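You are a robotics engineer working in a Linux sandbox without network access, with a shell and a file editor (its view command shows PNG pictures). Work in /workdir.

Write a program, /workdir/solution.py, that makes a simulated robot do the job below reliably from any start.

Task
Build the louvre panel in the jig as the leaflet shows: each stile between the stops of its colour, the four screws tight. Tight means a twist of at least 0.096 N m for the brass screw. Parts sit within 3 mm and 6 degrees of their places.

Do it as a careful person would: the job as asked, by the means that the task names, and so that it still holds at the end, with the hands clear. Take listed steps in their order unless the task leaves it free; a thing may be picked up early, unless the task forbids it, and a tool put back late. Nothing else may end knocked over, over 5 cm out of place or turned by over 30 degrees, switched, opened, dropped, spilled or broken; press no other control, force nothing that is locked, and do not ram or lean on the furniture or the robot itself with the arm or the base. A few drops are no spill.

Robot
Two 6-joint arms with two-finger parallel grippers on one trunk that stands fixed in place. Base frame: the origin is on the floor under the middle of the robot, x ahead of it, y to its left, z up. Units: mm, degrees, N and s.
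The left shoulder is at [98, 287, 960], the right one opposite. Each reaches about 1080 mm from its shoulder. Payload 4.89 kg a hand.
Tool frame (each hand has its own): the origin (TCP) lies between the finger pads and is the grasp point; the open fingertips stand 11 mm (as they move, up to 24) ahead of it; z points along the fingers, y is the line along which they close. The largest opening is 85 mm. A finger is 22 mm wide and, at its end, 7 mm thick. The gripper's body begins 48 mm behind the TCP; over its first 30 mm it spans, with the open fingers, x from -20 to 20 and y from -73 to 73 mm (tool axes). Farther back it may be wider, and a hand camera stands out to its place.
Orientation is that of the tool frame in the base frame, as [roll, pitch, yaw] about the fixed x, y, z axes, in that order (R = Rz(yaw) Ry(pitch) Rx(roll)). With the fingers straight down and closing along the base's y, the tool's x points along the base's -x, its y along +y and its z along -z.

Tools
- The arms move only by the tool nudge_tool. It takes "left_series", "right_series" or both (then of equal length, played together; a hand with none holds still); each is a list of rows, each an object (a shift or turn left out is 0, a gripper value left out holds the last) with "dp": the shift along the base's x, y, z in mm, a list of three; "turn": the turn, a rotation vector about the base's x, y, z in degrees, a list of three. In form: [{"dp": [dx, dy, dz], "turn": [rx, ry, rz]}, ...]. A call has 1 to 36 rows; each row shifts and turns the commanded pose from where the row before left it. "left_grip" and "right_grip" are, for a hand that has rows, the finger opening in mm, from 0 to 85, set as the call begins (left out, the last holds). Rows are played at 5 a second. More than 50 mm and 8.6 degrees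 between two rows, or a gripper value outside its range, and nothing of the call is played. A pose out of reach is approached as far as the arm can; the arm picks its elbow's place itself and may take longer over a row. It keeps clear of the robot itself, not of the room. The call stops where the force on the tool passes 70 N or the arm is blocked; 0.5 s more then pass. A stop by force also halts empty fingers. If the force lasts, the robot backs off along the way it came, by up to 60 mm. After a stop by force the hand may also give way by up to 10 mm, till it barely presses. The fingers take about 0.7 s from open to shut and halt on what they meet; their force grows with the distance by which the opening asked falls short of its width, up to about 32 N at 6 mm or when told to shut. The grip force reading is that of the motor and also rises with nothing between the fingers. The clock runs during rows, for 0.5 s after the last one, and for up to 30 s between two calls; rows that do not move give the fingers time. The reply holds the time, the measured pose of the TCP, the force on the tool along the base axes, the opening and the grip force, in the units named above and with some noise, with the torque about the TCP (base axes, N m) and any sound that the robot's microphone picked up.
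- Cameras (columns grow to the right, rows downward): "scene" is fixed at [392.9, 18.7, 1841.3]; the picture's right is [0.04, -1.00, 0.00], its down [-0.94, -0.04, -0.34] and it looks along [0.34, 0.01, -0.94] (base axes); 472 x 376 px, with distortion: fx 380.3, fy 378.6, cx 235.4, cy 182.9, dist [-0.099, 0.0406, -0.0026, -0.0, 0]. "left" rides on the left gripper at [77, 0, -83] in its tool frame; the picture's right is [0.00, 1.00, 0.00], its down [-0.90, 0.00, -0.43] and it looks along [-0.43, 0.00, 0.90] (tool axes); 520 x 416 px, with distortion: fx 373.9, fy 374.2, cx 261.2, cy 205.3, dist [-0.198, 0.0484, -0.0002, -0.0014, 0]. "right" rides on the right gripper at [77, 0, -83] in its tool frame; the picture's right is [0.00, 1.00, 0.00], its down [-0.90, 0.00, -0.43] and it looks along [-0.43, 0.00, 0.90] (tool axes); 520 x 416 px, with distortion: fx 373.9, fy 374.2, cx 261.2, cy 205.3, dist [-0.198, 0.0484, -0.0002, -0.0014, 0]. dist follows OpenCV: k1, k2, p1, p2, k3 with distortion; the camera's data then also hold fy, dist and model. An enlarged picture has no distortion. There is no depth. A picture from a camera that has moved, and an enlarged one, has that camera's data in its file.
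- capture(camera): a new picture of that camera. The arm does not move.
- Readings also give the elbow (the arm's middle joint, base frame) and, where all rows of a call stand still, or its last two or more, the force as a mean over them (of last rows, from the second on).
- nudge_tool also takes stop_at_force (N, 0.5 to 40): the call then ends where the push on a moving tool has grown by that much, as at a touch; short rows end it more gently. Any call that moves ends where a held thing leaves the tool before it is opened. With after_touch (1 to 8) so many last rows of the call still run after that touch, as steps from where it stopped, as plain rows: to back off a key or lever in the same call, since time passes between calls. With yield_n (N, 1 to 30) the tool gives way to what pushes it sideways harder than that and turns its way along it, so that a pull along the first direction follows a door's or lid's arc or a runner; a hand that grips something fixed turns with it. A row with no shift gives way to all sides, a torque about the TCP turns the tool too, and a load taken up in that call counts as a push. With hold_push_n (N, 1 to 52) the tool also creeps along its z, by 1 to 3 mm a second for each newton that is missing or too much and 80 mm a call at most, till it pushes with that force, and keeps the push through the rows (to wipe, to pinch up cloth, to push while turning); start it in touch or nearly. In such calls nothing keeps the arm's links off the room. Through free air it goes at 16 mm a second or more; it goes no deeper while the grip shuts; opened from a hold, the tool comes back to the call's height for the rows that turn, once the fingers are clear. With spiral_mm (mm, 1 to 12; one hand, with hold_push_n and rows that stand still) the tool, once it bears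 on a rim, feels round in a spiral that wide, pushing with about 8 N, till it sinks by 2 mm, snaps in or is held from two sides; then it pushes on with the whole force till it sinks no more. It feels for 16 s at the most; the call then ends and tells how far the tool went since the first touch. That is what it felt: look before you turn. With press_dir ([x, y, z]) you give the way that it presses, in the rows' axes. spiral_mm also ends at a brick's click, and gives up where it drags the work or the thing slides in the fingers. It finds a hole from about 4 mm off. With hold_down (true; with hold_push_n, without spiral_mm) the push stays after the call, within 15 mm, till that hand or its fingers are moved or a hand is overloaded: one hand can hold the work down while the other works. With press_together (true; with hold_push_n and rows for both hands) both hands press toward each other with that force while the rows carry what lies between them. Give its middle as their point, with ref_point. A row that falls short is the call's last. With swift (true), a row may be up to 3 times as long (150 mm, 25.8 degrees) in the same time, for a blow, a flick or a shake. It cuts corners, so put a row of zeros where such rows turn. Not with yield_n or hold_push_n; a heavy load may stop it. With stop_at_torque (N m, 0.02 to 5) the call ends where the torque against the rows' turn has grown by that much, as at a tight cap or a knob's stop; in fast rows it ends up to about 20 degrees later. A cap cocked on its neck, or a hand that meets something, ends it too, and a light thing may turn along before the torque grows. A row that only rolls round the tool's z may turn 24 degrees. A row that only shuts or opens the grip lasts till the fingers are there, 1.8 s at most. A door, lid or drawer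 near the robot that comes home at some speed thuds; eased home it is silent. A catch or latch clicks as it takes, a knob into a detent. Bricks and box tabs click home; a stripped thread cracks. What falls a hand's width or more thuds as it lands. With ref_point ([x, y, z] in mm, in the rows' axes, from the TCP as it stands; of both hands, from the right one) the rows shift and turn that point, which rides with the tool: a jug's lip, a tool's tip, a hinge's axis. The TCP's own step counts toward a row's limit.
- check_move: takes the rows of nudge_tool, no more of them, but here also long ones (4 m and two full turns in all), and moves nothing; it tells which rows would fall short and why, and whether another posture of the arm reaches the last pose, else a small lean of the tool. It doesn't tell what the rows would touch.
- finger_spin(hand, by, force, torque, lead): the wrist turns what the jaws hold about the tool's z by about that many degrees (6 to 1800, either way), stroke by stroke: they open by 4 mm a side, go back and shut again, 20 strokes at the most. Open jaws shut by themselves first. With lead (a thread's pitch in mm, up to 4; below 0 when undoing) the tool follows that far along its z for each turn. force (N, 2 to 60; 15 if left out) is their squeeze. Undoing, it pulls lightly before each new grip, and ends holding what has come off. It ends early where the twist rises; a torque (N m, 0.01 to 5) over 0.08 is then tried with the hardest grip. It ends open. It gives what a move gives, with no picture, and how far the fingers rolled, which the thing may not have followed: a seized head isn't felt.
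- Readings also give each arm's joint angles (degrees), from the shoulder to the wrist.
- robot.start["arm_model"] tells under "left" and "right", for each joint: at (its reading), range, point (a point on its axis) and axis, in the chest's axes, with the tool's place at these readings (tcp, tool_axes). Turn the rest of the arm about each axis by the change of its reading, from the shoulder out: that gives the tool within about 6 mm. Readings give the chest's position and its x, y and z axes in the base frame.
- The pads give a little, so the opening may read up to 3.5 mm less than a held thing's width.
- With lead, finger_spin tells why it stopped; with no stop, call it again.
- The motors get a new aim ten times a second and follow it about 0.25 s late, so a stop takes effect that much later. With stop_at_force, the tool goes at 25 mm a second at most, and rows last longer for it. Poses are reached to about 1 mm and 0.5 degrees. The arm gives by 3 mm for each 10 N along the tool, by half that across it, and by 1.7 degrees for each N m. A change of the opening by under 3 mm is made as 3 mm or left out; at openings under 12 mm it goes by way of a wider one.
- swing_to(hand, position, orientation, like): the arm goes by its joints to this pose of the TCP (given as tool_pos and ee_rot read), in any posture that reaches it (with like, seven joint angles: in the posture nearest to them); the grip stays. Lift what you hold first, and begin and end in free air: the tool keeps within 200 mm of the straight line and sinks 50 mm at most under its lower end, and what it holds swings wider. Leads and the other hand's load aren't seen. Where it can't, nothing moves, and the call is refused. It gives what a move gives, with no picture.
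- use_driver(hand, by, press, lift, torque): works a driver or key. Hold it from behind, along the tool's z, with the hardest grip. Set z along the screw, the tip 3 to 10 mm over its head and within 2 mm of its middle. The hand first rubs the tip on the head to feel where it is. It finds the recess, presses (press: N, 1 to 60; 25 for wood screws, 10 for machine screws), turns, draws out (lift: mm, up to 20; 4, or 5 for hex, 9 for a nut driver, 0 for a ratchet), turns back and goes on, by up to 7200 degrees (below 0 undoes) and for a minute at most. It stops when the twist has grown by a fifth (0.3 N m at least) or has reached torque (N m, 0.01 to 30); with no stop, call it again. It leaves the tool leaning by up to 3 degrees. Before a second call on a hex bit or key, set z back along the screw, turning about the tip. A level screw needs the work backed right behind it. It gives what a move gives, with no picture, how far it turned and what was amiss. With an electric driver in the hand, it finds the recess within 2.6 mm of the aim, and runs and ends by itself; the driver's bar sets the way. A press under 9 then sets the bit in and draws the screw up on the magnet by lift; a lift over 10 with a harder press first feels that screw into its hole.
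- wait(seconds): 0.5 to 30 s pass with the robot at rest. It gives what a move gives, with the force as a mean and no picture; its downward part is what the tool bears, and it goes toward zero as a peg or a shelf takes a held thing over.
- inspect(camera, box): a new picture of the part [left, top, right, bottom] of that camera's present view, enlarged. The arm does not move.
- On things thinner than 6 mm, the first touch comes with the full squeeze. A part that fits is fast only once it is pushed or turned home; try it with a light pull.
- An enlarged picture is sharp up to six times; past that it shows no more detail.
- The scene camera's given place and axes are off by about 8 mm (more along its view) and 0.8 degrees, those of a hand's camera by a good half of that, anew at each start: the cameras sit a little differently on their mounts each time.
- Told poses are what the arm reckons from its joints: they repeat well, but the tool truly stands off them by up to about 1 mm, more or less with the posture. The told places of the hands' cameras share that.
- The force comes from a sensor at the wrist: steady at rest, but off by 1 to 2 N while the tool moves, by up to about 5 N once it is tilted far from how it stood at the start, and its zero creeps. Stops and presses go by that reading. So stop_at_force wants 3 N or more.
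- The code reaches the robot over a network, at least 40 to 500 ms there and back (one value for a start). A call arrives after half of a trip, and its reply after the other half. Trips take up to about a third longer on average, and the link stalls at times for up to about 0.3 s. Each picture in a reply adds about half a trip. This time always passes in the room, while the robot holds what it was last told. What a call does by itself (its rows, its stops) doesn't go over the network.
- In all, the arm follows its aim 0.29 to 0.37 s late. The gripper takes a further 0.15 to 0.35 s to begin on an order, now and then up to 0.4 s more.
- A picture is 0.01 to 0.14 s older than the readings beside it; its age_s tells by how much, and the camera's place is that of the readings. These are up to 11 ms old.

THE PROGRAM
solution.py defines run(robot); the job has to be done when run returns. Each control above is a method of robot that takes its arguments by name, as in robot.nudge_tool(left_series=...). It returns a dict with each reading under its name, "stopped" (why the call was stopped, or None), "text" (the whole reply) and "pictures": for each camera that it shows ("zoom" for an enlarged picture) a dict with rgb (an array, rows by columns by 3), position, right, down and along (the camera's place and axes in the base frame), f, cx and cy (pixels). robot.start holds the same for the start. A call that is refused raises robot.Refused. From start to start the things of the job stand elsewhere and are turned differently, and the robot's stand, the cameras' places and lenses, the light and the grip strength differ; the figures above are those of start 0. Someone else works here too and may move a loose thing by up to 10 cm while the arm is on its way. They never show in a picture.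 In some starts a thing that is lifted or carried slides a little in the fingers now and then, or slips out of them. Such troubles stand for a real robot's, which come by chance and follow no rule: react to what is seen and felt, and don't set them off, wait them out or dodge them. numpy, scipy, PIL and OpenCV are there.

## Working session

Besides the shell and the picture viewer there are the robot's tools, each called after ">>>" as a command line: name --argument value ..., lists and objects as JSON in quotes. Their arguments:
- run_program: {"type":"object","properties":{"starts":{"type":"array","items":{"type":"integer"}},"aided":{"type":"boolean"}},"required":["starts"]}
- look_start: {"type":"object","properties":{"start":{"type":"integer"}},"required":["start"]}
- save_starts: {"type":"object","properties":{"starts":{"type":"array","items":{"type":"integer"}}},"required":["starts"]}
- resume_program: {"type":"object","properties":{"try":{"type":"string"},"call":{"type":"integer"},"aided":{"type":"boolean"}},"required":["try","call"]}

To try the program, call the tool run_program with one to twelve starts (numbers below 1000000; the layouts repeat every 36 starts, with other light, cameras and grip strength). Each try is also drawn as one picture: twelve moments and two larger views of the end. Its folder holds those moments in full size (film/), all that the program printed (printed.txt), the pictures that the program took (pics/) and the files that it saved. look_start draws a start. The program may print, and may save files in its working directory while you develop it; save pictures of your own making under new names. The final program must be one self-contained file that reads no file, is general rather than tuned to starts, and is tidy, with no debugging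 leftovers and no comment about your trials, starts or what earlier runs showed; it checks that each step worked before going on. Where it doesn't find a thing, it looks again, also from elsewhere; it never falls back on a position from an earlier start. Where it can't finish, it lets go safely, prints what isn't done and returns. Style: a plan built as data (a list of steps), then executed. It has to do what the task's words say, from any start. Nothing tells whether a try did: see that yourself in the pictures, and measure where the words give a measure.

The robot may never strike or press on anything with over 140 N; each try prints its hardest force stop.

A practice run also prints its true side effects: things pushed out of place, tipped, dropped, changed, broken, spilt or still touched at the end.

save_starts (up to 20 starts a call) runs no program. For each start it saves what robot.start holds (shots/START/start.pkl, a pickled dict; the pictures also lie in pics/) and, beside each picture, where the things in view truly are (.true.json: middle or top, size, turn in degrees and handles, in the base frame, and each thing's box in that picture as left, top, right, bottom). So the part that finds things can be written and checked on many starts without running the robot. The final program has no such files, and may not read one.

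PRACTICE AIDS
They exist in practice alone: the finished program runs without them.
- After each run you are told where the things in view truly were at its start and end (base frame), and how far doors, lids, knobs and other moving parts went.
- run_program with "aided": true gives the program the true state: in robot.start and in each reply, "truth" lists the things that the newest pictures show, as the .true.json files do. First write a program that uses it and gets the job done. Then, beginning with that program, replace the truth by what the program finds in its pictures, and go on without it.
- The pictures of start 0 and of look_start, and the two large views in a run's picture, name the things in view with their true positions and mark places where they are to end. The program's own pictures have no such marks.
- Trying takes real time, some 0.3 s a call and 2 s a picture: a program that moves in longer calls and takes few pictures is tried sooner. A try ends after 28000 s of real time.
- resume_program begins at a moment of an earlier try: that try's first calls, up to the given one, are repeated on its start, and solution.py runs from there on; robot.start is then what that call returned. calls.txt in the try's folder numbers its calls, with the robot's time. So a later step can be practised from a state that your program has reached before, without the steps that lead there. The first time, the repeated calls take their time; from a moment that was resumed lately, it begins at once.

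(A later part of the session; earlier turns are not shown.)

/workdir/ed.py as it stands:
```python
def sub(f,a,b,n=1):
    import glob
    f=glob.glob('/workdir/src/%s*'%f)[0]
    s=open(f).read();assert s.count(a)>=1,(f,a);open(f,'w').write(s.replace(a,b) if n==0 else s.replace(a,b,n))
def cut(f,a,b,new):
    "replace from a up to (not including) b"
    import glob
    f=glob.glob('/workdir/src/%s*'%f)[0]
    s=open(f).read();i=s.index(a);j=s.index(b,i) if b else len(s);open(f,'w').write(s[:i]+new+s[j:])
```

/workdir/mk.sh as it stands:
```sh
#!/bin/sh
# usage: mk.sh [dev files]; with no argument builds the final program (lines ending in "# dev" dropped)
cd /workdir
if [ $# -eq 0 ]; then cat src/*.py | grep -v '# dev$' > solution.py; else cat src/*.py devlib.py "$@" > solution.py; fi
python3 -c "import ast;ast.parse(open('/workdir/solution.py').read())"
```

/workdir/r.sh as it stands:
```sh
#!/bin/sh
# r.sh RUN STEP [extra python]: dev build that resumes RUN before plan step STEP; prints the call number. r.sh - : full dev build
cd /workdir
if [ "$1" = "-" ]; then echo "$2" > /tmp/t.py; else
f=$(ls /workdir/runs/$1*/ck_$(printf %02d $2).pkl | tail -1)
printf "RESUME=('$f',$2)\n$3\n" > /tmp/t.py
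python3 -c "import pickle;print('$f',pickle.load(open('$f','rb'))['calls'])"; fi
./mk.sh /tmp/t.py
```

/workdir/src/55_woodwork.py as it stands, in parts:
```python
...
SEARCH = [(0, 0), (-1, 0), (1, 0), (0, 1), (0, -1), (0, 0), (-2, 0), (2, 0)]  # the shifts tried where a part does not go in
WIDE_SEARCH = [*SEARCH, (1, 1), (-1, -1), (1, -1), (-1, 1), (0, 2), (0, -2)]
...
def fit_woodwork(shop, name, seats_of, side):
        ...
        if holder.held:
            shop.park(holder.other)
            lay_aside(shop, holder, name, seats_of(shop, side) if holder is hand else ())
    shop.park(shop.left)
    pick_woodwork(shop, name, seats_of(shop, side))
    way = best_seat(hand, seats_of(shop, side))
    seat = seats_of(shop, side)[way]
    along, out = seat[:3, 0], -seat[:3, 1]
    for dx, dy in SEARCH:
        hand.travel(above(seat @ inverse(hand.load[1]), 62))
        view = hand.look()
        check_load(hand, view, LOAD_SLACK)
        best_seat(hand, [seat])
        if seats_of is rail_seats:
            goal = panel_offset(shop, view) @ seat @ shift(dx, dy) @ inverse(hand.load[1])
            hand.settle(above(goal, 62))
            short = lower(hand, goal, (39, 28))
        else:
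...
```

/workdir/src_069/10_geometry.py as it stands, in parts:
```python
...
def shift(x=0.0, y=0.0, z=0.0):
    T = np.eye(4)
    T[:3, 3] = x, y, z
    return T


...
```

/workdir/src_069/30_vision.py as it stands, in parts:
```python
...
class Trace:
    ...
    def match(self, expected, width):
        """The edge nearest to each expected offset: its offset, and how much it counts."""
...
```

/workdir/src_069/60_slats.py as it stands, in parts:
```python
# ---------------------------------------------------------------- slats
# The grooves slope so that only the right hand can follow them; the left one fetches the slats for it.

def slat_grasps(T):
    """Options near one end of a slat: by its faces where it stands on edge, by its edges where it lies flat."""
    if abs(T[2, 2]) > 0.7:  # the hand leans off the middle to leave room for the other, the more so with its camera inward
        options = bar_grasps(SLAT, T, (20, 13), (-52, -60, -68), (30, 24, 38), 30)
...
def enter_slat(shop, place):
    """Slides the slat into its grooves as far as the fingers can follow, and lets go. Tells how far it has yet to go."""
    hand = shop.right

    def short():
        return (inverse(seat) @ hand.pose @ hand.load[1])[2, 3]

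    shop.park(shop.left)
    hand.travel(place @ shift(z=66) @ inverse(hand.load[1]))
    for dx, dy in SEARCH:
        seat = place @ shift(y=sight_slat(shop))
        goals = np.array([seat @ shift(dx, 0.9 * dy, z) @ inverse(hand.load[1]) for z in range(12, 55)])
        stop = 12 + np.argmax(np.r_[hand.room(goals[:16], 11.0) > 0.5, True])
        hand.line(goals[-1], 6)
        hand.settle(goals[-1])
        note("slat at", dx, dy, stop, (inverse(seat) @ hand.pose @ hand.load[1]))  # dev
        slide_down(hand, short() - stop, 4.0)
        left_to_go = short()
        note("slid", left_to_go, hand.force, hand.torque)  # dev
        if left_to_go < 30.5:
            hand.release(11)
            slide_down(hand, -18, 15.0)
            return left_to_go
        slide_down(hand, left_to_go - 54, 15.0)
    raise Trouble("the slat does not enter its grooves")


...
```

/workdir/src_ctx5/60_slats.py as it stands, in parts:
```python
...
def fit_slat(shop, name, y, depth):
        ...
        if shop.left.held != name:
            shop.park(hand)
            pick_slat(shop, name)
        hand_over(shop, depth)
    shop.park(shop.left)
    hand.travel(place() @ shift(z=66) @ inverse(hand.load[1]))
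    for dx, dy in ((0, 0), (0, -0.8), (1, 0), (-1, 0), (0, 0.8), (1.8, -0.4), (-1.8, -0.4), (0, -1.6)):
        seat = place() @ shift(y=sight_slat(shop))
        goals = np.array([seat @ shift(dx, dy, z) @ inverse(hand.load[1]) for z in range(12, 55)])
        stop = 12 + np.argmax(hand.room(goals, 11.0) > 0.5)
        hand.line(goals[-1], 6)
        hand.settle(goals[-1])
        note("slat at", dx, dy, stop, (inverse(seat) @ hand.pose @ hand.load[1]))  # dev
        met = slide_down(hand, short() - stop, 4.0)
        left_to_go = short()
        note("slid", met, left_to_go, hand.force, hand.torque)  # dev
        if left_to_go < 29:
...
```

```bash
cd /workdir && cat > slat_stats.py <<'E'
import glob,re,numpy as np,collections
rows=[];seqs=[]
for d in sorted(glob.glob('runs/06[1-9]*')+glob.glob('runs/07*')+glob.glob('runs/05[37]*')):
    cur=None;seq=[]
    for l in open(d+'/printed.txt'):
        m=re.match(r'\[\d+ \d+\] slat at (\S+) (\S+) (\S+) <\[(.*?)\] r\[(.*?)\]',l)
        if m: cur=[*map(float,m.group(4).split()),*map(float,m.group(5).split())]
        m=re.match(r'\[\d+ \d+\] slid (\S+)',l)
        if m and cur:
            seq.append((cur[0],cur[1],float(m.group(1)),cur[5]));rows.append((*seq[-1],len(seq)))
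            if seq[-1][2]<30.5:
                if len(seq)>1: seqs.append((d[5:],seq))
                seq=[]
R=np.array(rows);F=R[R[:,4]==1];print(len(F),(F[:,2]<30.5).mean())
for col,name in((0,'x'),(1,'y'),(3,'yaw')):
    for a,b in zip([-3,-.45,-.15,.15,.45],[-.45,-.15,.15,.45,3]):
        k=(F[:,col]>=a)&(F[:,col]<b);print(name,a,b,k.sum(),(F[k,2]<30.5).mean().round(2) if k.any() else '')
for d,s in seqs: print(d,' '.join('(%.1f,%.1f)%.0f'%x[:3] for x in s))
E
python3 slat_stats.py
```

```text
615 0.8439024390243902
x -3 -0.45 80 0.84
x -0.45 -0.15 165 0.91
x -0.15 0.15 167 0.89
x 0.15 0.45 133 0.8
x 0.45 3 70 0.67
y -3 -0.45 65 0.71
y -0.45 -0.15 164 0.82
y -0.15 0.15 186 0.87
y 0.15 0.45 131 0.9
y 0.45 3 69 0.86
yaw -3 -0.45 1 1.0
yaw -0.45 -0.15 104 0.77
yaw -0.15 0.15 382 0.87
yaw 0.15 0.45 128 0.84
yaw 0.45 3 0 
053_start149 (0.3,-0.4)38 (-1.1,0.2)45 (0.6,-0.6)36 (0.2,1.0)12
053_start149 (0.5,-0.2)39 (-0.8,-0.0)43 (0.7,-0.4)12
053_start149 (0.5,-0.1)39 (-0.6,-0.1)27
053_start151 (-0.6,-0.3)42 (-1.3,0.7)43 (1.2,-0.6)43 (-0.3,1.2)38 (0.1,-0.9)28
053_start153 (1.4,-0.1)43 (-1.0,-0.1)27
053_start155 (0.2,-0.5)33 (-1.4,0.4)45 (0.8,-0.1)32 (0.2,1.1)11
053_start157 (-0.4,0.7)36 (-1.4,0.4)42 (1.4,0.3)41 (0.3,1.0)37 (0.2,-0.9)23
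053_start157 (0.1,0.2)41 (-1.0,-0.1)33 (1.5,0.1)38 (-0.6,0.1)29
053_start159 (-0.6,-0.6)40 (-1.3,0.6)45 (1.4,-0.3)43 (0.6,1.1)12
053_start159 (0.7,-0.2)43 (-0.5,0.0)45 (1.0,0.7)21
053_start159 (-0.6,-0.3)44 (-0.6,-0.4)44 (0.9,-0.1)43 (-0.5,0.4)19
057_start204 (0.1,0.3)36 (-1.2,0.6)36 (1.6,-0.1)42 (0.0,1.2)35 (-0.0,-1.2)28
057_start206 (-0.1,-0.3)44 (-1.0,-0.0)44 (1.0,0.3)42 (-0.3,0.2)11
057_start207 (0.5,-0.2)39 (-0.8,-0.2)12
057_start208 (0.1,-0.4)37 (-1.2,-0.0)43 (1.0,0.7)42 (-0.3,0.5)12
057_start208 (0.4,-0.1)43 (-0.4,0.3)43 (1.0,-0.1)42 (0.5,0.7)20
057_start211 (0.3,-0.4)39 (-1.0,0.0)12
057_start211 (0.5,0.3)40 (-1.4,-0.4)20
057_start214 (0.2,-0.4)45 (-1.5,0.3)43 (0.5,0.2)11
061_start300 (0.2,-0.0)40 (-1.2,-0.0)42 (1.5,0.7)42 (0.4,0.6)13
061_start302 (-0.7,-0.4)38 (-1.6,-0.7)44 (0.6,0.2)12
061_start303 (0.8,0.3)36 (-0.8,0.3)12
061_start303 (0.7,0.5)40 (-1.3,0.0)42 (0.9,0.0)40 (0.1,0.3)12
061_start308 (-0.2,-0.4)42 (-0.7,0.9)12
061_start311 (-0.3,-0.2)43 (-0.6,-0.4)45 (1.2,0.4)41 (0.6,1.2)12
061_start311 (0.6,0.0)38 (-1.2,0.6)44 (1.9,0.2)41 (0.5,0.2)21
061_start311 (0.4,-0.6)40 (-1.5,0.0)44 (0.5,-0.3)29
063_start305 (0.3,0.5)35 (-0.9,-0.0)43 (0.7,0.2)42 (-0.3,0.4)25
063_start307 (-0.7,0.1)43 (-1.3,0.3)42 (0.8,0.1)40 (-0.1,0.9)11
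063_start307 (0.5,0.2)42 (-0.9,0.4)20
063_start308 (0.5,-0.4)44 (-0.7,-0.1)44 (0.9,-0.5)17
063_start309 (-0.0,-0.3)31 (-1.7,-0.3)46 (0.5,0.4)42 (0.7,0.6)42 (0.0,-1.1)47 (-0.2,0.1)12
063_start312 (0.5,0.5)41 (-0.8,0.6)12
063_start315 (-0.5,-0.1)43 (-1.2,-0.1)43 (0.8,0.2)12
063_start317 (0.0,1.0)39 (-0.6,-0.2)42 (1.3,-0.5)42 (0.1,0.5)17
064_start319 (0.1,0.1)40 (-1.1,0.1)13
064_start320 (0.2,0.2)36 (-1.3,0.2)41 (1.3,-0.1)43 (-0.0,0.4)12
064_start322 (0.0,-0.5)44 (-1.4,-0.7)44 (0.6,-0.8)45 (-0.4,1.0)12
064_start322 (-0.2,-0.5)37 (-1.5,0.3)44 (0.5,-0.6)44 (-0.1,0.7)12
064_start323 (0.2,-0.1)42 (-0.9,-0.3)43 (0.4,-0.3)19
064_start326 (0.2,0.2)43 (-1.5,-0.2)43 (0.4,-0.7)12
064_start327 (1.0,-0.0)42 (-1.0,-0.1)26
064_start344 (-0.2,0.6)37 (-1.0,-0.2)43 (1.1,-1.1)27
065_start1000 (0.1,-0.5)34 (-0.5,0.1)31 (1.3,0.4)41 (0.1,0.5)12
065_start1000 (0.3,-0.0)44 (-1.0,0.3)21
065_start1001 (-0.3,-0.3)42 (-0.6,0.3)13
065_start1001 (0.4,-0.6)44 (-1.4,-0.7)12
065_start1002 (0.1,-0.4)44 (-0.9,0.1)43 (1.1,-0.3)43 (0.0,0.9)11
065_start1003 (0.4,-0.4)44 (-0.6,-0.1)46 (0.5,-0.3)18
065_start1005 (0.2,-0.5)42 (-0.8,0.1)13
065_start1006 (0.5,-0.4)44 (-0.5,-0.5)22
065_start1006 (-0.2,-0.1)41 (-0.8,-0.4)18
065_start1006 (0.2,-0.2)43 (-1.6,0.1)27
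065_start1007 (-0.5,-0.7)45 (-1.1,-0.0)44 (0.3,-1.2)31 (0.6,0.9)12
065_start1008 (-0.2,-0.5)39 (-1.2,-0.0)27
065_start1010 (-0.4,0.1)31 (-1.2,-0.5)43 (1.5,-0.4)41 (-0.2,0.7)12
065_start1010 (0.2,-0.3)43 (-1.0,0.1)43 (0.9,0.5)41 (0.3,0.9)26
065_start1011 (0.7,-0.4)44 (-1.0,-0.8)19
065_start1011 (-0.5,-0.3)31 (-0.8,0.2)15
066_start1011 (0.2,0.1)42 (-0.8,0.6)12
066_start1012 (-0.4,-0.9)33 (-1.1,0.4)20
066_start1013 (-0.2,0.4)44 (-1.2,-0.8)36 (1.0,-0.0)37 (-0.2,0.0)26
066_start1014 (0.5,-0.5)44 (-0.2,-0.3)12
066_start1015 (-0.9,-0.2)43 (-1.0,0.1)12
066_start1016 (0.6,0.4)38 (-0.4,0.7)11
066_start1016 (-0.1,-0.2)34 (-0.6,-0.6)29
066_start1017 (-0.6,-0.5)43 (-0.7,0.0)44 (1.5,-0.0)12
066_start1017 (-0.1,0.0)43 (-1.1,0.0)28
066_start1018 (-0.3,0.3)43 (-1.4,-0.2)44 (1.3,-0.3)44 (0.2,0.8)11
066_start1020 (0.6,-0.3)38 (-0.8,0.1)13
066_start1021 (0.2,0.7)41 (-1.0,0.2)12
066_start1021 (0.7,-0.1)41 (-1.2,-0.1)43 (1.8,-0.4)43 (0.1,0.7)25
068_start1024 (0.1,0.1)41 (-1.2,0.0)15
068_start1026 (0.2,-0.6)36 (-1.0,0.3)43 (1.0,-0.7)28
068_start1028 (-0.7,-0.1)46 (-1.4,0.3)42 (1.5,-0.4)45 (-0.3,1.0)43 (0.4,-1.2)44 (-0.1,-0.2)13
068_start1028 (0.1,-0.1)42 (-1.5,0.1)32 (0.6,0.3)17
068_start1028 (-0.4,-0.1)43 (-0.9,0.4)42 (0.6,0.2)26
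068_start1034 (0.3,-0.4)43 (-1.3,0.2)27
068_start1035 (0.6,0.5)40 (-0.3,0.2)26
068_start1039 (-0.2,0.5)36 (-1.3,-0.1)44 (1.5,-0.3)41 (-0.4,0.6)29
068_start1041 (0.3,-0.4)42 (-1.4,-0.3)44 (1.3,-0.0)42 (-0.1,0.7)37 (-0.2,-1.2)27
068_start1041 (0.3,0.6)36 (-1.3,0.8)42 (1.4,0.2)41 (-0.5,0.6)11
068_start1042 (-0.6,-0.3)31 (-1.2,0.4)44 (0.6,0.2)13
069_start1044 (0.5,-0.6)42 (-1.3,-0.1)43 (1.0,-0.1)13
069_start1044 (0.4,-0.6)44 (-1.3,-0.2)43 (1.8,0.3)42 (-0.9,1.0)35 (-0.6,-1.1)36 (0.6,-0.0)26
069_start1045 (0.1,0.3)43 (-1.2,-0.1)13
069_start1048 (0.1,-0.3)34 (-1.3,-0.3)43 (1.3,0.2)43 (-0.2,0.8)13
069_start1049 (-0.9,0.2)37 (-0.9,0.1)43 (1.5,0.4)41 (0.1,0.3)13
069_start1049 (0.5,-0.5)42 (-0.8,0.7)20
069_start1050 (-0.3,0.1)42 (-1.4,-0.5)45 (1.1,0.4)42 (-0.4,1.0)36 (0.8,-1.6)46 (-0.5,0.1)26
069_start1051 (0.2,-0.6)34 (-1.6,-0.2)43 (0.8,0.0)43 (-0.1,0.7)13
069_start1051 (0.1,-0.1)43 (-1.3,-0.3)44 (1.4,0.2)42 (0.1,1.3)36 (0.1,-0.7)46 (0.3,0.3)42 (-1.6,0.3)43 (1.5,-0.5)46 (-0.6,0.3)19
069_start1052 (0.3,-0.0)41 (-0.5,0.4)12
069_start1053 (0.6,-0.5)47 (-0.9,0.1)12
069_start1053 (0.4,0.2)38 (-0.8,-0.3)29
069_start1054 (0.1,-0.0)40 (-1.1,-0.6)43 (1.0,0.1)36 (-0.2,1.5)36 (0.5,-0.7)41 (0.4,-0.3)20
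```

```bash
cd /workdir && python3 - <<'E'
from ed import *
sub('60','''    for dx, dy in SEARCH:
        seat = place''','''    for dx, dy in GROOVE_SEARCH:
        seat = place''')
sub('60','shift(dx, 0.9 * dy, z)','shift(dx, dy, z)')
sub('60','''the left one fetches the slats for it.
''','''the left one fetches the slats for it.

GROOVE_SEARCH = [(0.6 * dx - 0.15, 0.7 * dy + 0.25) for dx, dy in WIDE_SEARCH]  # the grooves leave under 1 mm of play

''')
E
head -14 src/60*; ./r.sh - "" && rm -rf src_070 && cp -r src src_070
```

```text
# ---------------------------------------------------------------- slats
# The grooves slope so that only the right hand can follow them; the left one fetches the slats for it.

GROOVE_SEARCH = [(0.6 * dx - 0.15, 0.7 * dy + 0.25) for dx, dy in WIDE_SEARCH]  # the grooves leave under 1 mm of play


def slat_grasps(T):
    """Options near one end of a slat: by its faces where it stands on edge, by its edges where it lies flat."""
    if abs(T[2, 2]) > 0.7:  # the hand leans off the middle to leave room for the other, the more so with its camera inward
        options = bar_grasps(SLAT, T, (20, 13), (-52, -60, -68), (30, 24, 38), 30)
        inward = bar_grasps(SLAT, T, (20, 13), (-60, -68), (38, 46))
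    else:
```

>>> run_program --starts '[1055,1056,1057,1058,1059,1060,1061,1062,1063,1064,1065,1066]'

```text
start 1055: the program ran to its end; ended at 1678 s after 876 calls; force stops 0; side effects: none; picture: runs/070_start1055/film.png
truly, at the start (base frame, mm): red-tipped stile middle [787.0, -261.0, 758.0], turned 6.0 degrees; louvre rail middle [776.0, -532.0, 758.0], turned -91.0 degrees; cover bead middle [803.0, -400.0, 754.0], turned -7.0 degrees; blue-tipped stile middle [783.0, -327.0, 758.0], turned 0.0 degrees; louvre rail middle [874.0, -615.0, 758.0], turned -69.0 degrees; cover bead middle [782.0, -467.0, 754.0], turned 0.0 degrees; louvre slat middle [735.0, 377.0, 767.0], turned 120.0 degrees; louvre slat middle [738.0, 345.0, 767.0], turned 90.0 degrees; louvre slat middle [741.0, 313.0, 767.0], turned 27.0 degrees; louvre slat middle [744.0, 281.0, 767.0], turned 90.0 degrees; louvre slat middle [746.0, 249.0, 767.0], turned 90.0 degrees; louvre slat middle [749.0, 217.0, 767.0], turned 14.0 degrees; brass screw middle [883.0, 371.0, 743.0], turned 176.0 degrees; brass screw middle [910.0, 269.0, 756.0], turned -89.0 degrees; brass screw middle [911.0, 219.0, 756.0], turned -89.0 degrees; brass screw middle [912.0, 169.0, 756.0], turned -89.0 degrees
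truly, at the end (base frame, mm): red-tipped stile middle [688.0, -50.0, 770.0], turned -90.0 degrees; louvre rail middle [778.0, 70.0, 770.0], turned -90.0 degrees; cover bead middle [689.0, -49.0, 792.0], turned -90.0 degrees; blue-tipped stile middle [868.0, -50.0, 770.0], turned -90.0 degrees; louvre rail middle [778.0, -170.0, 770.0], turned -90.0 degrees; cover bead middle [868.0, -50.0, 792.0], turned 90.0 degrees; louvre slat middle [778.0, -66.0, 771.0], turned -90.0 degrees; louvre slat middle [778.0, -130.0, 771.0], turned -90.0 degrees; louvre slat middle [778.0, -2.0, 771.0], turned -90.0 degrees; louvre slat middle [778.0, -98.0, 771.0], turned -90.0 degrees; louvre slat middle [778.0, 30.0, 771.0], turned -90.0 degrees; louvre slat middle [778.0, -34.0, 771.0], turned -90.0 degrees; brass screw middle [683.0, -120.0, 788.0], turned 144.0 degrees; brass screw middle [873.0, 20.0, 788.0], turned -156.0 degrees; cross screwdriver middle [709.0, 468.0, 841.0], turned 7.0 degrees; electric cross screwdriver middle [793.0, 475.0, 899.0], turned 8.0 degrees
truly, parts that move: way bar (green end pushed in: it drives in; red: o slides from -5 (shut) to 5 (open) mm: 5 at the start, 5 to 5 on the way, 5 at the end; electric cross screwdriver shaft turns from 0 (shut) to 360 (open) degrees: -1949.3 at the start, -7795.6 to -1949.3 on the way, -7795.6 at the end

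start 1056: the program ran to its end; ended at 1631 s after 860 calls; force stops 0; side effects: none; picture: runs/070_start1056/film.png
truly, at the start (base frame, mm): red-tipped stile middle [783.0, -265.0, 758.0], turned 0.0 degrees; louvre rail middle [753.0, -525.0, 758.0], turned -90.0 degrees; cover bead middle [783.0, -392.0, 754.0], turned 0.0 degrees; blue-tipped stile middle [783.0, -327.0, 758.0], turned 0.0 degrees; louvre rail middle [784.0, -677.0, 758.0], turned 146.0 degrees; cover bead middle [783.0, -454.0, 754.0], turned 0.0 degrees; louvre slat middle [738.0, 330.0, 767.0], turned 0.0 degrees; louvre slat middle [738.0, 298.0, 767.0], turned 0.0 degrees; louvre slat middle [738.0, 266.0, 767.0], turned 0.0 degrees; louvre slat middle [738.0, 234.0, 767.0], turned 0.0 degrees; louvre slat middle [738.0, 202.0, 767.0], turned 0.0 degrees; louvre slat middle [738.0, 170.0, 767.0], turned 0.0 degrees; brass screw middle [873.0, 325.0, 756.0], turned -90.0 degrees; brass screw middle [873.0, 275.0, 756.0], turned -90.0 degrees; brass screw middle [873.0, 225.0, 756.0], turned -90.0 degrees; brass screw middle [873.0, 175.0, 756.0], turned -90.0 degrees
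truly, at the end (base frame, mm): red-tipped stile middle [688.0, -50.0, 770.0], turned -90.0 degrees; louvre rail middle [779.0, 70.0, 770.0], turned -90.0 degrees; cover bead middle [688.0, -50.0, 792.0], turned -90.0 degrees; blue-tipped stile middle [868.0, -50.0, 770.0], turned -90.0 degrees; louvre rail middle [777.0, -170.0, 770.0], turned 90.0 degrees; cover bead middle [868.0, -50.0, 792.0], turned 90.0 degrees; louvre slat middle [777.0, -130.0, 771.0], turned -90.0 degrees; louvre slat middle [778.0, -34.0, 771.0], turned -90.0 degrees; louvre slat middle [778.0, -2.0, 771.0], turned -90.0 degrees; louvre slat middle [778.0, 30.0, 771.0], turned -90.0 degrees; louvre slat middle [778.0, -66.0, 771.0], turned -90.0 degrees; louvre slat middle [778.0, -98.0, 771.0], turned -90.0 degrees; brass screw middle [683.0, -120.0, 788.0], turned 97.0 degrees; brass screw middle [873.0, 20.0, 788.0], turned 159.0 degrees; cross screwdriver middle [712.0, 440.0, 841.0], turned 0.0 degrees; electric cross screwdriver middle [797.0, 438.0, 899.0], turned 0.0 degrees
truly, parts that move: way bar (green end pushed in: it drives in; red: o slides from -5 (shut) to 5 (open) mm: 5 at the start, 5 to 5 on the way, 5 at the end; electric cross screwdriver shaft turns from 0 (shut) to 360 (open) degrees: -1950.2 at the start, -7766.1 to -1950.2 on the way, -7766.1 at the end

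start 1057: the program ran to its end; ended at 4712 s after 2321 calls; force stops 0; side effects: none; picture: runs/070_start1057/film.png
truly, at the start (base frame, mm): red-tipped stile middle [819.0, -215.0, 758.0], turned -7.0 degrees; louvre rail middle [814.0, -477.0, 758.0], turned -103.0 degrees; cover bead middle [840.0, -344.0, 752.0], turned -6.0 degrees; blue-tipped stile middle [783.0, -277.0, 758.0], turned 0.0 degrees; louvre rail middle [779.0, -627.0, 758.0], turned -41.0 degrees; cover bead middle [783.0, -404.0, 754.0], turned 0.0 degrees; louvre slat middle [726.0, 367.0, 767.0], turned 90.0 degrees; louvre slat middle [723.0, 335.0, 767.0], turned 90.0 degrees; louvre slat middle [721.0, 303.0, 767.0], turned 90.0 degrees; louvre slat middle [718.0, 271.0, 767.0], turned 90.0 degrees; louvre slat middle [716.0, 239.0, 767.0], turned 90.0 degrees; louvre slat middle [714.0, 207.0, 767.0], turned 90.0 degrees; brass screw middle [887.0, 368.0, 756.0], turned -80.0 degrees; brass screw middle [896.0, 319.0, 756.0], turned -80.0 degrees; brass screw middle [905.0, 270.0, 756.0], turned -80.0 degrees; brass screw middle [914.0, 221.0, 756.0], turned -80.0 degrees
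truly, at the end (base frame, mm): red-tipped stile middle [688.0, 0.0, 770.0], turned -90.0 degrees; louvre rail middle [814.0, -477.0, 758.0], turned -103.0 degrees; cover bead middle [840.0, -344.0, 752.0], turned -6.0 degrees; blue-tipped stile middle [756.0, -20.0, 770.0], turned -90.0 degrees; louvre rail middle [779.0, -627.0, 758.0], turned -41.0 degrees; cover bead middle [783.0, -404.0, 754.0], turned 0.0 degrees; louvre slat middle [726.0, 367.0, 767.0], turned 90.0 degrees; louvre slat middle [723.0, 335.0, 767.0], turned 90.0 degrees; louvre slat middle [721.0, 303.0, 767.0], turned 90.0 degrees; louvre slat middle [718.0, 271.0, 767.0], turned 90.0 degrees; louvre slat middle [716.0, 239.0, 767.0], turned 90.0 degrees; louvre slat middle [714.0, 207.0, 767.0], turned 90.0 degrees; brass screw middle [887.0, 368.0, 756.0], turned -80.0 degrees; brass screw middle [896.0, 319.0, 756.0], turned -80.0 degrees; brass screw middle [905.0, 270.0, 756.0], turned -80.0 degrees; brass screw middle [914.0, 221.0, 756.0], turned -80.0 degrees

start 1058: the program ran to its end; ended at 1761 s after 823 calls; force stops 0; side effects: none; picture: runs/070_start1058/film.png
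truly, at the start (base frame, mm): red-tipped stile middle [813.0, -220.0, 758.0], turned 180.0 degrees; louvre rail middle [765.0, -486.0, 758.0], turned -99.0 degrees; cover bead middle [787.0, -344.0, 754.0], turned 0.0 degrees; blue-tipped stile middle [850.0, -284.0, 758.0], turned 3.0 degrees; louvre rail middle [688.0, -624.0, 758.0], turned -175.0 degrees; cover bead middle [788.0, -406.0, 754.0], turned 0.0 degrees; louvre slat middle [714.0, 391.0, 767.0], turned 0.0 degrees; louvre slat middle [712.0, 359.0, 767.0], turned 0.0 degrees; louvre slat middle [710.0, 327.0, 767.0], turned 0.0 degrees; louvre slat middle [708.0, 295.0, 767.0], turned 0.0 degrees; louvre slat middle [706.0, 263.0, 767.0], turned 0.0 degrees; louvre slat middle [704.0, 231.0, 767.0], turned 0.0 degrees; brass screw middle [890.0, 381.0, 756.0], turned -73.0 degrees; brass screw middle [904.0, 333.0, 756.0], turned -73.0 degrees; brass screw middle [919.0, 285.0, 756.0], turned -73.0 degrees; brass screw middle [933.0, 237.0, 756.0], turned -73.0 degrees
truly, at the end (base frame, mm): red-tipped stile middle [688.0, -1.0, 770.0], turned -90.0 degrees; louvre rail middle [777.0, -120.0, 770.0], turned 90.0 degrees; cover bead middle [689.0, -1.0, 792.0], turned -90.0 degrees; blue-tipped stile middle [868.0, 0.0, 770.0], turned -90.0 degrees; cover bead middle [868.0, 0.0, 792.0], turned 90.0 degrees; louvre slat middle [778.0, -80.0, 771.0], turned -90.0 degrees; louvre slat middle [778.0, 16.0, 771.0], turned -90.0 degrees; louvre slat middle [778.0, -16.0, 771.0], turned -90.0 degrees; louvre slat middle [778.0, 48.0, 771.0], turned -90.0 degrees; louvre slat middle [778.0, -48.0, 771.0], turned -90.0 degrees; brass screw middle [683.0, -71.0, 788.0], turned 144.0 degrees; cross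 screwdriver middle [711.0, 493.0, 841.0], turned 31.0 degrees; electric cross screwdriver middle [781.0, 534.0, 899.0], turned 31.0 degrees; way bar (green end pushed in: it drives in; red: o middle [784.0, 530.0, 848.0], slid to 5.0 (shut -5.0, open 5.0); slat comb middle [709.0, 311.0, 751.0], turned -94.0 degrees; tool block middle [746.0, 514.0, 775.0], turned 31.0 degrees
truly, parts that move: way bar (green end pushed in: it drives in; red: o slides from -5 (shut) to 5 (open) mm: 5 at the start, 5 to 5 on the way, 5 at the end; electric cross screwdriver shaft turns from 0 (shut) to 360 (open) degrees: -7694.2 at the start, -7728 to -7694.2 on the way, -7728 at the end

start 1059: the program ran to its end; ended at 1572 s after 842 calls; force stops 0; side effects: none; picture: runs/070_start1059/film.png
truly, at the start (base frame, mm): red-tipped stile middle [758.0, -203.0, 758.0], turned 1.0 degrees; louvre rail middle [749.0, -475.0, 758.0], turned -91.0 degrees; cover bead middle [787.0, -345.0, 754.0], turned 4.0 degrees; blue-tipped stile middle [846.0, -265.0, 758.0], turned -5.0 degrees; louvre rail middle [835.0, -598.0, 758.0], turned 157.0 degrees; cover bead middle [791.0, -407.0, 754.0], turned 4.0 degrees; louvre slat middle [709.0, 409.0, 767.0], turned 0.0 degrees; louvre slat middle [711.0, 377.0, 767.0], turned 0.0 degrees; louvre slat middle [714.0, 345.0, 767.0], turned 0.0 degrees; louvre slat middle [717.0, 314.0, 767.0], turned 0.0 degrees; louvre slat middle [719.0, 282.0, 767.0], turned 0.0 degrees; louvre slat middle [722.0, 250.0, 767.0], turned 0.0 degrees; brass screw middle [932.0, 347.0, 743.0], turned 47.0 degrees; brass screw middle [856.0, 311.0, 756.0], turned -86.0 degrees; brass screw middle [860.0, 261.0, 756.0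], turned -86.0 degrees; brass screw middle [863.0, 211.0, 756.0], turned -86.0 degrees
truly, at the end (base frame, mm): red-tipped stile middle [688.0, 0.0, 770.0], turned -90.0 degrees; louvre rail middle [779.0, 120.0, 770.0], turned -90.0 degrees; cover bead middle [688.0, 0.0, 792.0], turned -90.0 degrees; blue-tipped stile middle [868.0, 0.0, 770.0], turned -90.0 degrees; louvre rail middle [778.0, -120.0, 770.0], turned 90.0 degrees; cover bead middle [868.0, 0.0, 792.0], turned 90.0 degrees; louvre slat middle [778.0, -48.0, 771.0], turned -90.0 degrees; louvre slat middle [778.0, 16.0, 771.0], turned -90.0 degrees; louvre slat middle [778.0, -80.0, 771.0], turned -90.0 degrees; louvre slat middle [778.0, -16.0, 771.0], turned -90.0 degrees; louvre slat middle [778.0, 80.0, 771.0], turned -90.0 degrees; louvre slat middle [778.0, 48.0, 771.0], turned -90.0 degrees; brass screw middle [683.0, -70.0, 788.0], turned -166.0 degrees; cross screwdriver middle [727.0, 512.0, 841.0], turned 14.0 degrees; electric cross screwdriver middle [810.0, 530.0, 899.0], turned 15.0 degrees; way bar (green end pushed in: it drives in; red: o middle [810.0, 526.0, 848.0], slid to 5.0 (shut -5.0, open 5.0)
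truly, parts that move: way bar (green end pushed in: it drives in; red: o slides from -5 (shut) to 5 (open) mm: 5 at the start, 5 to 5 on the way, 5 at the end; electric cross screwdriver shaft turns from 0 (shut) to 360 (open) degrees: -1974.3 at the start, -7726.6 to -1974.3 on the way, -7726.6 at the end

start 1060: the program ran to its end; ended at 1659 s after 863 calls; force stops 0; side effects: none; picture: runs/070_start1060/film.png
truly, at the start (base frame, mm): red-tipped stile middle [771.0, -162.0, 758.0], turned 0.0 degrees; louvre rail middle [883.0, -454.0, 758.0], turned -91.0 degrees; cover bead middle [780.0, -289.0, 754.0], turned 3.0 degrees; blue-tipped stile middle [819.0, -228.0, 758.0], turned 0.0 degrees; louvre rail middle [804.0, -576.0, 758.0], turned 26.0 degrees; cover bead middle [783.0, -350.0, 754.0], turned 3.0 degrees; louvre slat middle [729.0, 425.0, 767.0], turned 110.0 degrees; louvre slat middle [730.0, 393.0, 767.0], turned 90.0 degrees; louvre slat middle [730.0, 361.0, 767.0], turned 110.0 degrees; louvre slat middle [731.0, 329.0, 767.0], turned 90.0 degrees; louvre slat middle [731.0, 297.0, 767.0], turned 110.0 degrees; louvre slat middle [732.0, 265.0, 767.0], turned 90.0 degrees; brass screw middle [935.0, 438.0, 756.0], turned -103.0 degrees; brass screw middle [923.0, 389.0, 756.0], turned -103.0 degrees; brass screw middle [912.0, 340.0, 756.0], turned -103.0 degrees; brass screw middle [868.0, 232.0, 743.0], turned 132.0 degrees
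truly, at the end (base frame, mm): red-tipped stile middle [688.0, 50.0, 770.0], turned -90.0 degrees; louvre rail middle [779.0, 170.0, 770.0], turned -90.0 degrees; cover bead middle [689.0, 50.0, 792.0], turned -90.0 degrees; blue-tipped stile middle [868.0, 50.0, 770.0], turned -90.0 degrees; louvre rail middle [778.0, -70.0, 770.0], turned -90.0 degrees; cover bead middle [868.0, 51.0, 792.0], turned 90.0 degrees; louvre slat middle [778.0, 66.0, 771.0], turned -90.0 degrees; louvre slat middle [778.0, 2.0, 771.0], turned -90.0 degrees; louvre slat middle [778.0, 98.0, 771.0], turned -90.0 degrees; louvre slat middle [778.0, 130.0, 771.0], turned -90.0 degrees; louvre slat middle [778.0, -30.0, 771.0], turned -90.0 degrees; louvre slat middle [778.0, 34.0, 771.0], turned -90.0 degrees; brass screw middle [873.0, -20.0, 788.0], turned 91.0 degrees; cross screwdriver middle [690.0, 542.0, 841.0], turned 26.0 degrees; electric cross screwdriver middle [768.0, 579.0, 899.0], turned 26.0 degrees; way bar (green end pushed in: it drives in; red: o middle [769.0, 574.0, 848.0], slid to 5.0 (shut -5.0, open 5.0)
truly, parts that move: way bar (green end pushed in: it drives in; red: o slides from -5 (shut) to 5 (open) mm: 5 at the start, 5 to 5 on the way, 5 at the end; electric cross screwdriver shaft turns from 0 (shut) to 360 (open) degrees: -1959.7 at the start, -7891 to -1959.7 on the way, -7890.9 at the end

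start 1061: the program ran to its end; ended at 1671 s after 920 calls; force stops 0; side effects: none; picture: runs/070_start1061/film.png
truly, at the start (base frame, mm): red-tipped stile middle [774.0, -264.0, 758.0], turned -7.0 degrees; louvre rail middle [798.0, -526.0, 758.0], turned -96.0 degrees; cover bead middle [845.0, -396.0, 754.0], turned 176.0 degrees; blue-tipped stile middle [783.0, -327.0, 758.0], turned 0.0 degrees; louvre rail middle [784.0, -597.0, 758.0], turned -102.0 degrees; cover bead middle [814.0, -448.0, 754.0], turned -5.0 degrees; louvre slat middle [739.0, 320.0, 767.0], turned 124.0 degrees; louvre slat middle [740.0, 288.0, 767.0], turned 124.0 degrees; louvre slat middle [741.0, 256.0, 767.0], turned 0.0 degrees; louvre slat middle [742.0, 224.0, 767.0], turned 124.0 degrees; louvre slat middle [743.0, 192.0, 767.0], turned 0.0 degrees; louvre slat middle [744.0, 160.0, 767.0], turned 124.0 degrees; brass screw middle [926.0, 392.0, 743.0], turned -40.0 degrees; brass screw middle [921.0, 246.0, 756.0], turned -84.0 degrees; brass screw middle [926.0, 197.0, 756.0], turned -84.0 degrees; cross screwdriver middle [688.0, 437.0, 841.0], turned 10.0 degrees
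truly, at the end (base frame, mm): red-tipped stile middle [688.0, -50.0, 770.0], turned -90.0 degrees; louvre rail middle [779.0, 70.0, 770.0], turned 90.0 degrees; cover bead middle [689.0, -50.0, 792.0], turned -90.0 degrees; blue-tipped stile middle [868.0, -50.0, 770.0], turned -90.0 degrees; louvre rail middle [777.0, -170.0, 770.0], turned 90.0 degrees; cover bead middle [868.0, -50.0, 792.0], turned 90.0 degrees; louvre slat middle [778.0, -98.0, 771.0], turned -90.0 degrees; louvre slat middle [778.0, -34.0, 771.0], turned -90.0 degrees; louvre slat middle [778.0, -2.0, 771.0], turned -90.0 degrees; louvre slat middle [778.0, 30.0, 771.0], turned -90.0 degrees; louvre slat middle [778.0, -130.0, 771.0], turned -90.0 degrees; louvre slat middle [778.0, -66.0, 771.0], turned -90.0 degrees; brass screw middle [873.0, 20.0, 788.0], turned 118.0 degrees; brass screw middle [683.0, -120.0, 788.0], turned 72.0 degrees; cross screwdriver middle [688.0, 437.0, 841.0], turned 10.0 degrees; electric cross screwdriver middle [772.0, 450.0, 899.0], turned 10.0 degrees
truly, parts that move: way bar (green end pushed in: it drives in; red: o slides from -5 (shut) to 5 (open) mm: 5 at the start, 5 to 5 on the way, 5 at the end; electric cross screwdriver shaft turns from 0 (shut) to 360 (open) degrees: -3914.6 at the start, -7742.6 to -3914.6 on the way, -7742.6 at the end

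start 1062: the program ran to its end; ended at 1594 s after 833 calls; force stops 0; side effects: none; picture: runs/070_start1062/film.png
truly, at the start (base frame, mm): red-tipped stile middle [768.0, -202.0, 758.0], turned -2.0 degrees; louvre rail middle [759.0, -500.0, 758.0], turned -97.0 degrees; cover bead middle [820.0, -342.0, 754.0], turned -8.0 degrees; blue-tipped stile middle [839.0, -274.0, 758.0], turned 0.0 degrees; louvre rail middle [764.0, -594.0, 758.0], turned 106.0 degrees; cover bead middle [811.0, -403.0, 754.0], turned -8.0 degrees; louvre slat middle [744.0, 371.0, 767.0], turned 45.0 degrees; louvre slat middle [744.0, 339.0, 767.0], turned 45.0 degrees; louvre slat middle [743.0, 307.0, 767.0], turned 45.0 degrees; louvre slat middle [743.0, 275.0, 767.0], turned 45.0 degrees; louvre slat middle [743.0, 243.0, 767.0], turned 45.0 degrees; louvre slat middle [742.0, 211.0, 767.0], turned 45.0 degrees; brass screw middle [968.0, 478.0, 743.0], turned 134.0 degrees; brass screw middle [892.0, 312.0, 756.0], turned -93.0 degrees; brass screw middle [889.0, 262.0, 756.0], turned -93.0 degrees; brass screw middle [886.0, 212.0, 756.0], turned -93.0 degrees
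truly, at the end (base frame, mm): red-tipped stile middle [688.0, 0.0, 770.0], turned -90.0 degrees; louvre rail middle [778.0, -120.0, 770.0], turned 90.0 degrees; cover bead middle [688.0, 1.0, 792.0], turned -90.0 degrees; blue-tipped stile middle [868.0, 0.0, 770.0], turned -90.0 degrees; louvre rail middle [779.0, 120.0, 770.0], turned 90.0 degrees; cover bead middle [867.0, 0.0, 792.0], turned 90.0 degrees; louvre slat middle [778.0, -16.0, 771.0], turned -90.0 degrees; louvre slat middle [778.0, 16.0, 771.0], turned -90.0 degrees; louvre slat middle [778.0, 48.0, 771.0], turned -90.0 degrees; louvre slat middle [778.0, 80.0, 771.0], turned -90.0 degrees; louvre slat middle [778.0, -80.0, 771.0], turned -90.0 degrees; louvre slat middle [778.0, -48.0, 771.0], turned -90.0 degrees; brass screw middle [683.0, -70.0, 788.0], turned 139.0 degrees; cross screwdriver middle [701.0, 470.0, 841.0], turned 11.0 degrees; electric cross screwdriver middle [784.0, 486.0, 899.0], turned 11.0 degrees; way bar (green end pushed in: it drives in; red: o middle [785.0, 481.0, 848.0], slid to 5.0 (shut -5.0, open 5.0)
truly, parts that move: way bar (green end pushed in: it drives in; red: o slides from -5 (shut) to 5 (open) mm: 5 at the start, 5 to 5 on the way, 5 at the end; electric cross screwdriver shaft turns from 0 (shut) to 360 (open) degrees: -1920.4 at the start, -7746.6 to -1920.4 on the way, -7746.6 at the end

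start 1063: the program ran to its end; ended at 1774 s after 876 calls; force stops 0; side effects: none; picture: runs/070_start1063/film.png
truly, at the start (base frame, mm): red-tipped stile middle [852.0, -211.0, 758.0], turned -4.0 degrees; louvre rail middle [824.0, -491.0, 758.0], turned -90.0 degrees; cover bead middle [837.0, -352.0, 754.0], turned 3.0 degrees; blue-tipped stile middle [836.0, -287.0, 758.0], turned 1.0 degrees; louvre rail middle [843.0, -590.0, 758.0], turned -93.0 degrees; cover bead middle [840.0, -414.0, 754.0], turned 3.0 degrees; louvre slat middle [795.0, 400.0, 767.0], turned 0.0 degrees; louvre slat middle [790.0, 369.0, 767.0], turned 0.0 degrees; louvre slat middle [786.0, 337.0, 767.0], turned 0.0 degrees; louvre slat middle [781.0, 305.0, 767.0], turned 0.0 degrees; louvre slat middle [777.0, 273.0, 767.0], turned 0.0 degrees; louvre slat middle [772.0, 242.0, 767.0], turned 0.0 degrees; brass screw middle [1044.0, 402.0, 743.0], turned 163.0 degrees; brass screw middle [946.0, 241.0, 756.0], turned -60.0 degrees; brass screw middle [971.0, 198.0, 756.0], turned -60.0 degrees; brass screw middle [996.0, 154.0, 756.0], turned -60.0 degrees
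truly, at the end (base frame, mm): red-tipped stile middle [738.0, 0.0, 770.0], turned -90.0 degrees; louvre rail middle [828.0, 120.0, 770.0], turned -90.0 degrees; cover bead middle [739.0, 0.0, 792.0], turned -90.0 degrees; blue-tipped stile middle [918.0, 0.0, 770.0], turned -90.0 degrees; louvre rail middle [828.0, -120.0, 770.0], turned 90.0 degrees; cover bead middle [918.0, -1.0, 792.0], turned 90.0 degrees; louvre slat middle [828.0, -16.0, 771.0], turned -90.0 degrees; louvre slat middle [828.0, 16.0, 771.0], turned -90.0 degrees; louvre slat middle [828.0, -48.0, 771.0], turned -90.0 degrees; louvre slat middle [828.0, 48.0, 771.0], turned -90.0 degrees; louvre slat middle [828.0, 80.0, 771.0], turned -90.0 degrees; louvre slat middle [828.0, -80.0, 771.0], turned -90.0 degrees; brass screw middle [733.0, -70.0, 788.0], turned 129.0 degrees; cross screwdriver middle [742.0, 507.0, 841.0], turned 10.0 degrees; electric cross screwdriver middle [824.0, 520.0, 899.0], turned 10.0 degrees; way bar (green end pushed in: it drives in; red: o middle [825.0, 516.0, 848.0], slid to 5.0 (shut -5.0, open 5.0)
truly, parts that move: way bar (green end pushed in: it drives in; red: o slides from -5 (shut) to 5 (open) mm: 5 at the start, 5 to 5 on the way, 5 at the end; electric cross screwdriver shaft turns from 0 (shut) to 360 (open) degrees: -3875.1 at the start, -7739.1 to -3875.1 on the way, -7739 at the end

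start 1064: the program ran to its end; ended at 1821 s after 876 calls; force stops 0; side effects: none; picture: runs/070_start1064/film.png
truly, at the start (base frame, mm): red-tipped stile middle [828.0, -305.0, 758.0], turned 4.0 degrees; louvre rail middle [783.0, -583.0, 758.0], turned -94.0 degrees; cover bead middle [833.0, -444.0, 754.0], turned 3.0 degrees; blue-tipped stile middle [840.0, -376.0, 758.0], turned -2.0 degrees; louvre rail middle [857.0, -705.0, 758.0], turned 175.0 degrees; cover bead middle [836.0, -506.0, 754.0], turned 3.0 degrees; louvre slat middle [765.0, 262.0, 767.0], turned 90.0 degrees; louvre slat middle [765.0, 230.0, 767.0], turned 90.0 degrees; louvre slat middle [764.0, 198.0, 767.0], turned 90.0 degrees; louvre slat middle [764.0, 166.0, 767.0], turned 90.0 degrees; louvre slat middle [763.0, 134.0, 767.0], turned 90.0 degrees; louvre slat middle [763.0, 102.0, 767.0], turned 90.0 degrees; brass screw middle [1034.0, 275.0, 743.0], turned 93.0 degrees; brass screw middle [962.0, 225.0, 756.0], turned -102.0 degrees; brass screw middle [951.0, 176.0, 756.0], turned -102.0 degrees; brass screw middle [940.0, 127.0, 756.0], turned -102.0 degrees
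truly, at the end (base frame, mm): red-tipped stile middle [738.0, -100.0, 770.0], turned -90.0 degrees; louvre rail middle [828.0, -220.0, 770.0], turned 90.0 degrees; cover bead middle [917.0, -101.0, 792.0], turned 90.0 degrees; blue-tipped stile middle [918.0, -100.0, 770.0], turned -90.0 degrees; louvre rail middle [829.0, 20.0, 770.0], turned 90.0 degrees; cover bead middle [738.0, -100.0, 792.0], turned -90.0 degrees; louvre slat middle [828.0, -20.0, 771.0], turned -90.0 degrees; louvre slat middle [828.0, -148.0, 771.0], turned -90.0 degrees; louvre slat middle [828.0, -52.0, 771.0], turned -90.0 degrees; louvre slat middle [828.0, -116.0, 771.0], turned -90.0 degrees; louvre slat middle [828.0, -180.0, 771.0], turned -90.0 degrees; louvre slat middle [828.0, -84.0, 771.0], turned -90.0 degrees; brass screw middle [733.0, -30.0, 788.0], turned 93.0 degrees; brass screw middle [733.0, -170.0, 788.0], turned 87.0 degrees; cross screwdriver middle [772.0, 383.0, 841.0], turned 26.0 degrees; electric cross screwdriver middle [850.0, 418.0, 899.0], turned 25.0 degrees
truly, parts that move: way bar (green end pushed in: it drives in; red: o slides from -5 (shut) to 5 (open) mm: 5 at the start, 5 to 5 on the way, 5 at the end; electric cross screwdriver shaft turns from 0 (shut) to 360 (open) degrees: -1933.9 at the start, -7802.4 to -1933.9 on the way, -7802.4 at the end

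start 1065: the program ran to its end; ended at 1769 s after 1007 calls; force stops 0; side effects: none; picture: runs/070_start1065/film.png
truly, at the start (base frame, mm): red-tipped stile middle [825.0, -330.0, 758.0], turned 0.0 degrees; louvre rail middle [803.0, -562.0, 758.0], turned -87.0 degrees; cover bead middle [914.0, -426.0, 753.0], turned 0.0 degrees; blue-tipped stile middle [833.0, -377.0, 758.0], turned 0.0 degrees; louvre rail middle [764.0, -658.0, 758.0], turned -90.0 degrees; cover bead middle [833.0, -504.0, 754.0], turned 0.0 degrees; louvre slat middle [788.0, 274.0, 767.0], turned -37.0 degrees; louvre slat middle [784.0, 242.0, 767.0], turned -37.0 degrees; louvre slat middle [780.0, 210.0, 767.0], turned -37.0 degrees; louvre slat middle [775.0, 178.0, 767.0], turned -37.0 degrees; louvre slat middle [771.0, 147.0, 767.0], turned -37.0 degrees; louvre slat middle [767.0, 115.0, 767.0], turned -37.0 degrees; brass screw middle [929.0, 226.0, 756.0], turned -86.0 degrees; brass screw middle [932.0, 176.0, 756.0], turned -86.0 degrees; brass screw middle [935.0, 126.0, 756.0], turned -86.0 degrees; cross screwdriver middle [750.0, 385.0, 841.0], turned 12.0 degrees
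truly, at the end (base frame, mm): red-tipped stile middle [738.0, -100.0, 770.0], turned -90.0 degrees; louvre rail middle [829.0, 20.0, 770.0], turned -90.0 degrees; cover bead middle [917.0, -100.0, 792.0], turned 90.0 degrees; blue-tipped stile middle [918.0, -101.0, 770.0], turned -90.0 degrees; louvre rail middle [827.0, -220.0, 770.0], turned -90.0 degrees; cover bead middle [738.0, -100.0, 792.0], turned -90.0 degrees; louvre slat middle [828.0, -52.0, 771.0], turned -90.0 degrees; louvre slat middle [828.0, -180.0, 771.0], turned -90.0 degrees; louvre slat middle [828.0, -116.0, 771.0], turned -90.0 degrees; louvre slat middle [828.0, -20.0, 771.0], turned -90.0 degrees; louvre slat middle [828.0, -148.0, 771.0], turned -90.0 degrees; louvre slat middle [828.0, -84.0, 771.0], turned -90.0 degrees; brass screw middle [733.0, -30.0, 788.0], turned 93.0 degrees; brass screw middle [733.0, -170.0, 788.0], turned 167.0 degrees; cross screwdriver middle [751.0, 385.0, 841.0], turned 12.0 degrees; electric cross screwdriver middle [834.0, 400.0, 899.0], turned 12.0 degrees
truly, parts that move: way bar (green end pushed in: it drives in; red: o slides from -5 (shut) to 5 (open) mm: 5 at the start, 5 to 5 on the way, 5 at the end; electric cross screwdriver shaft turns from 0 (shut) to 360 (open) degrees: -1913.7 at the start, -7712.2 to -1913.7 on the way, -7712.2 at the end

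start 1066: the program ran to its end; ended at 1832 s after 900 calls; force stops 0; side effects: none; picture: runs/070_start1066/film.png
truly, at the start (base frame, mm): red-tipped stile middle [771.0, -312.0, 758.0], turned 4.0 degrees; louvre rail middle [873.0, -640.0, 758.0], turned 20.0 degrees; cover bead middle [799.0, -168.0, 756.0], turned 179.0 degrees; blue-tipped stile middle [844.0, -382.0, 758.0], turned 0.0 degrees; louvre rail middle [705.0, -710.0, 758.0], turned -5.0 degrees; cover bead middle [919.0, -490.0, 752.0], turned -175.0 degrees; louvre slat middle [725.0, 293.0, 767.0], turned 0.0 degrees; louvre slat middle [728.0, 261.0, 767.0], turned 0.0 degrees; louvre slat middle [731.0, 230.0, 767.0], turned 0.0 degrees; louvre slat middle [734.0, 198.0, 767.0], turned 0.0 degrees; louvre slat middle [737.0, 166.0, 767.0], turned 0.0 degrees; louvre slat middle [740.0, 134.0, 767.0], turned 0.0 degrees; brass screw middle [893.0, 286.0, 756.0], turned -81.0 degrees; brass screw middle [901.0, 237.0, 756.0], turned -81.0 degrees; brass screw middle [909.0, 187.0, 756.0], turned -81.0 degrees; brass screw middle [917.0, 138.0, 756.0], turned -81.0 degrees
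truly, at the end (base frame, mm): red-tipped stile middle [688.0, -100.0, 770.0], turned -90.0 degrees; louvre rail middle [777.0, -220.0, 770.0], turned -90.0 degrees; cover bead middle [689.0, -100.0, 792.0], turned -90.0 degrees; blue-tipped stile middle [868.0, -100.0, 770.0], turned -90.0 degrees; louvre rail middle [779.0, 20.0, 770.0], turned -90.0 degrees; cover bead middle [868.0, -100.0, 792.0], turned 90.0 degrees; louvre slat middle [778.0, -116.0, 771.0], turned -90.0 degrees; louvre slat middle [778.0, -52.0, 771.0], turned -90.0 degrees; louvre slat middle [778.0, -148.0, 771.0], turned -90.0 degrees; louvre slat middle [778.0, -20.0, 771.0], turned -90.0 degrees; louvre slat middle [778.0, -84.0, 771.0], turned -90.0 degrees; louvre slat middle [777.0, -180.0, 771.0], turned -90.0 degrees; brass screw middle [683.0, -170.0, 788.0], turned 149.0 degrees; brass screw middle [873.0, -30.0, 788.0], turned -160.0 degrees; cross screwdriver middle [803.0, 421.0, 841.0], turned -2.0 degrees; electric cross screwdriver middle [889.0, 419.0, 899.0], turned -1.0 degrees
truly, parts that move: way bar (green end pushed in: it drives in; red: o slides from -5 (shut) to 5 (open) mm: 5 at the start, 5 to 5 on the way, 5 at the end; electric cross screwdriver shaft turns from 0 (shut) to 360 (open) degrees: -3921.7 at the start, -7781.4 to -3921.7 on the way, -7781.4 at the end
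```

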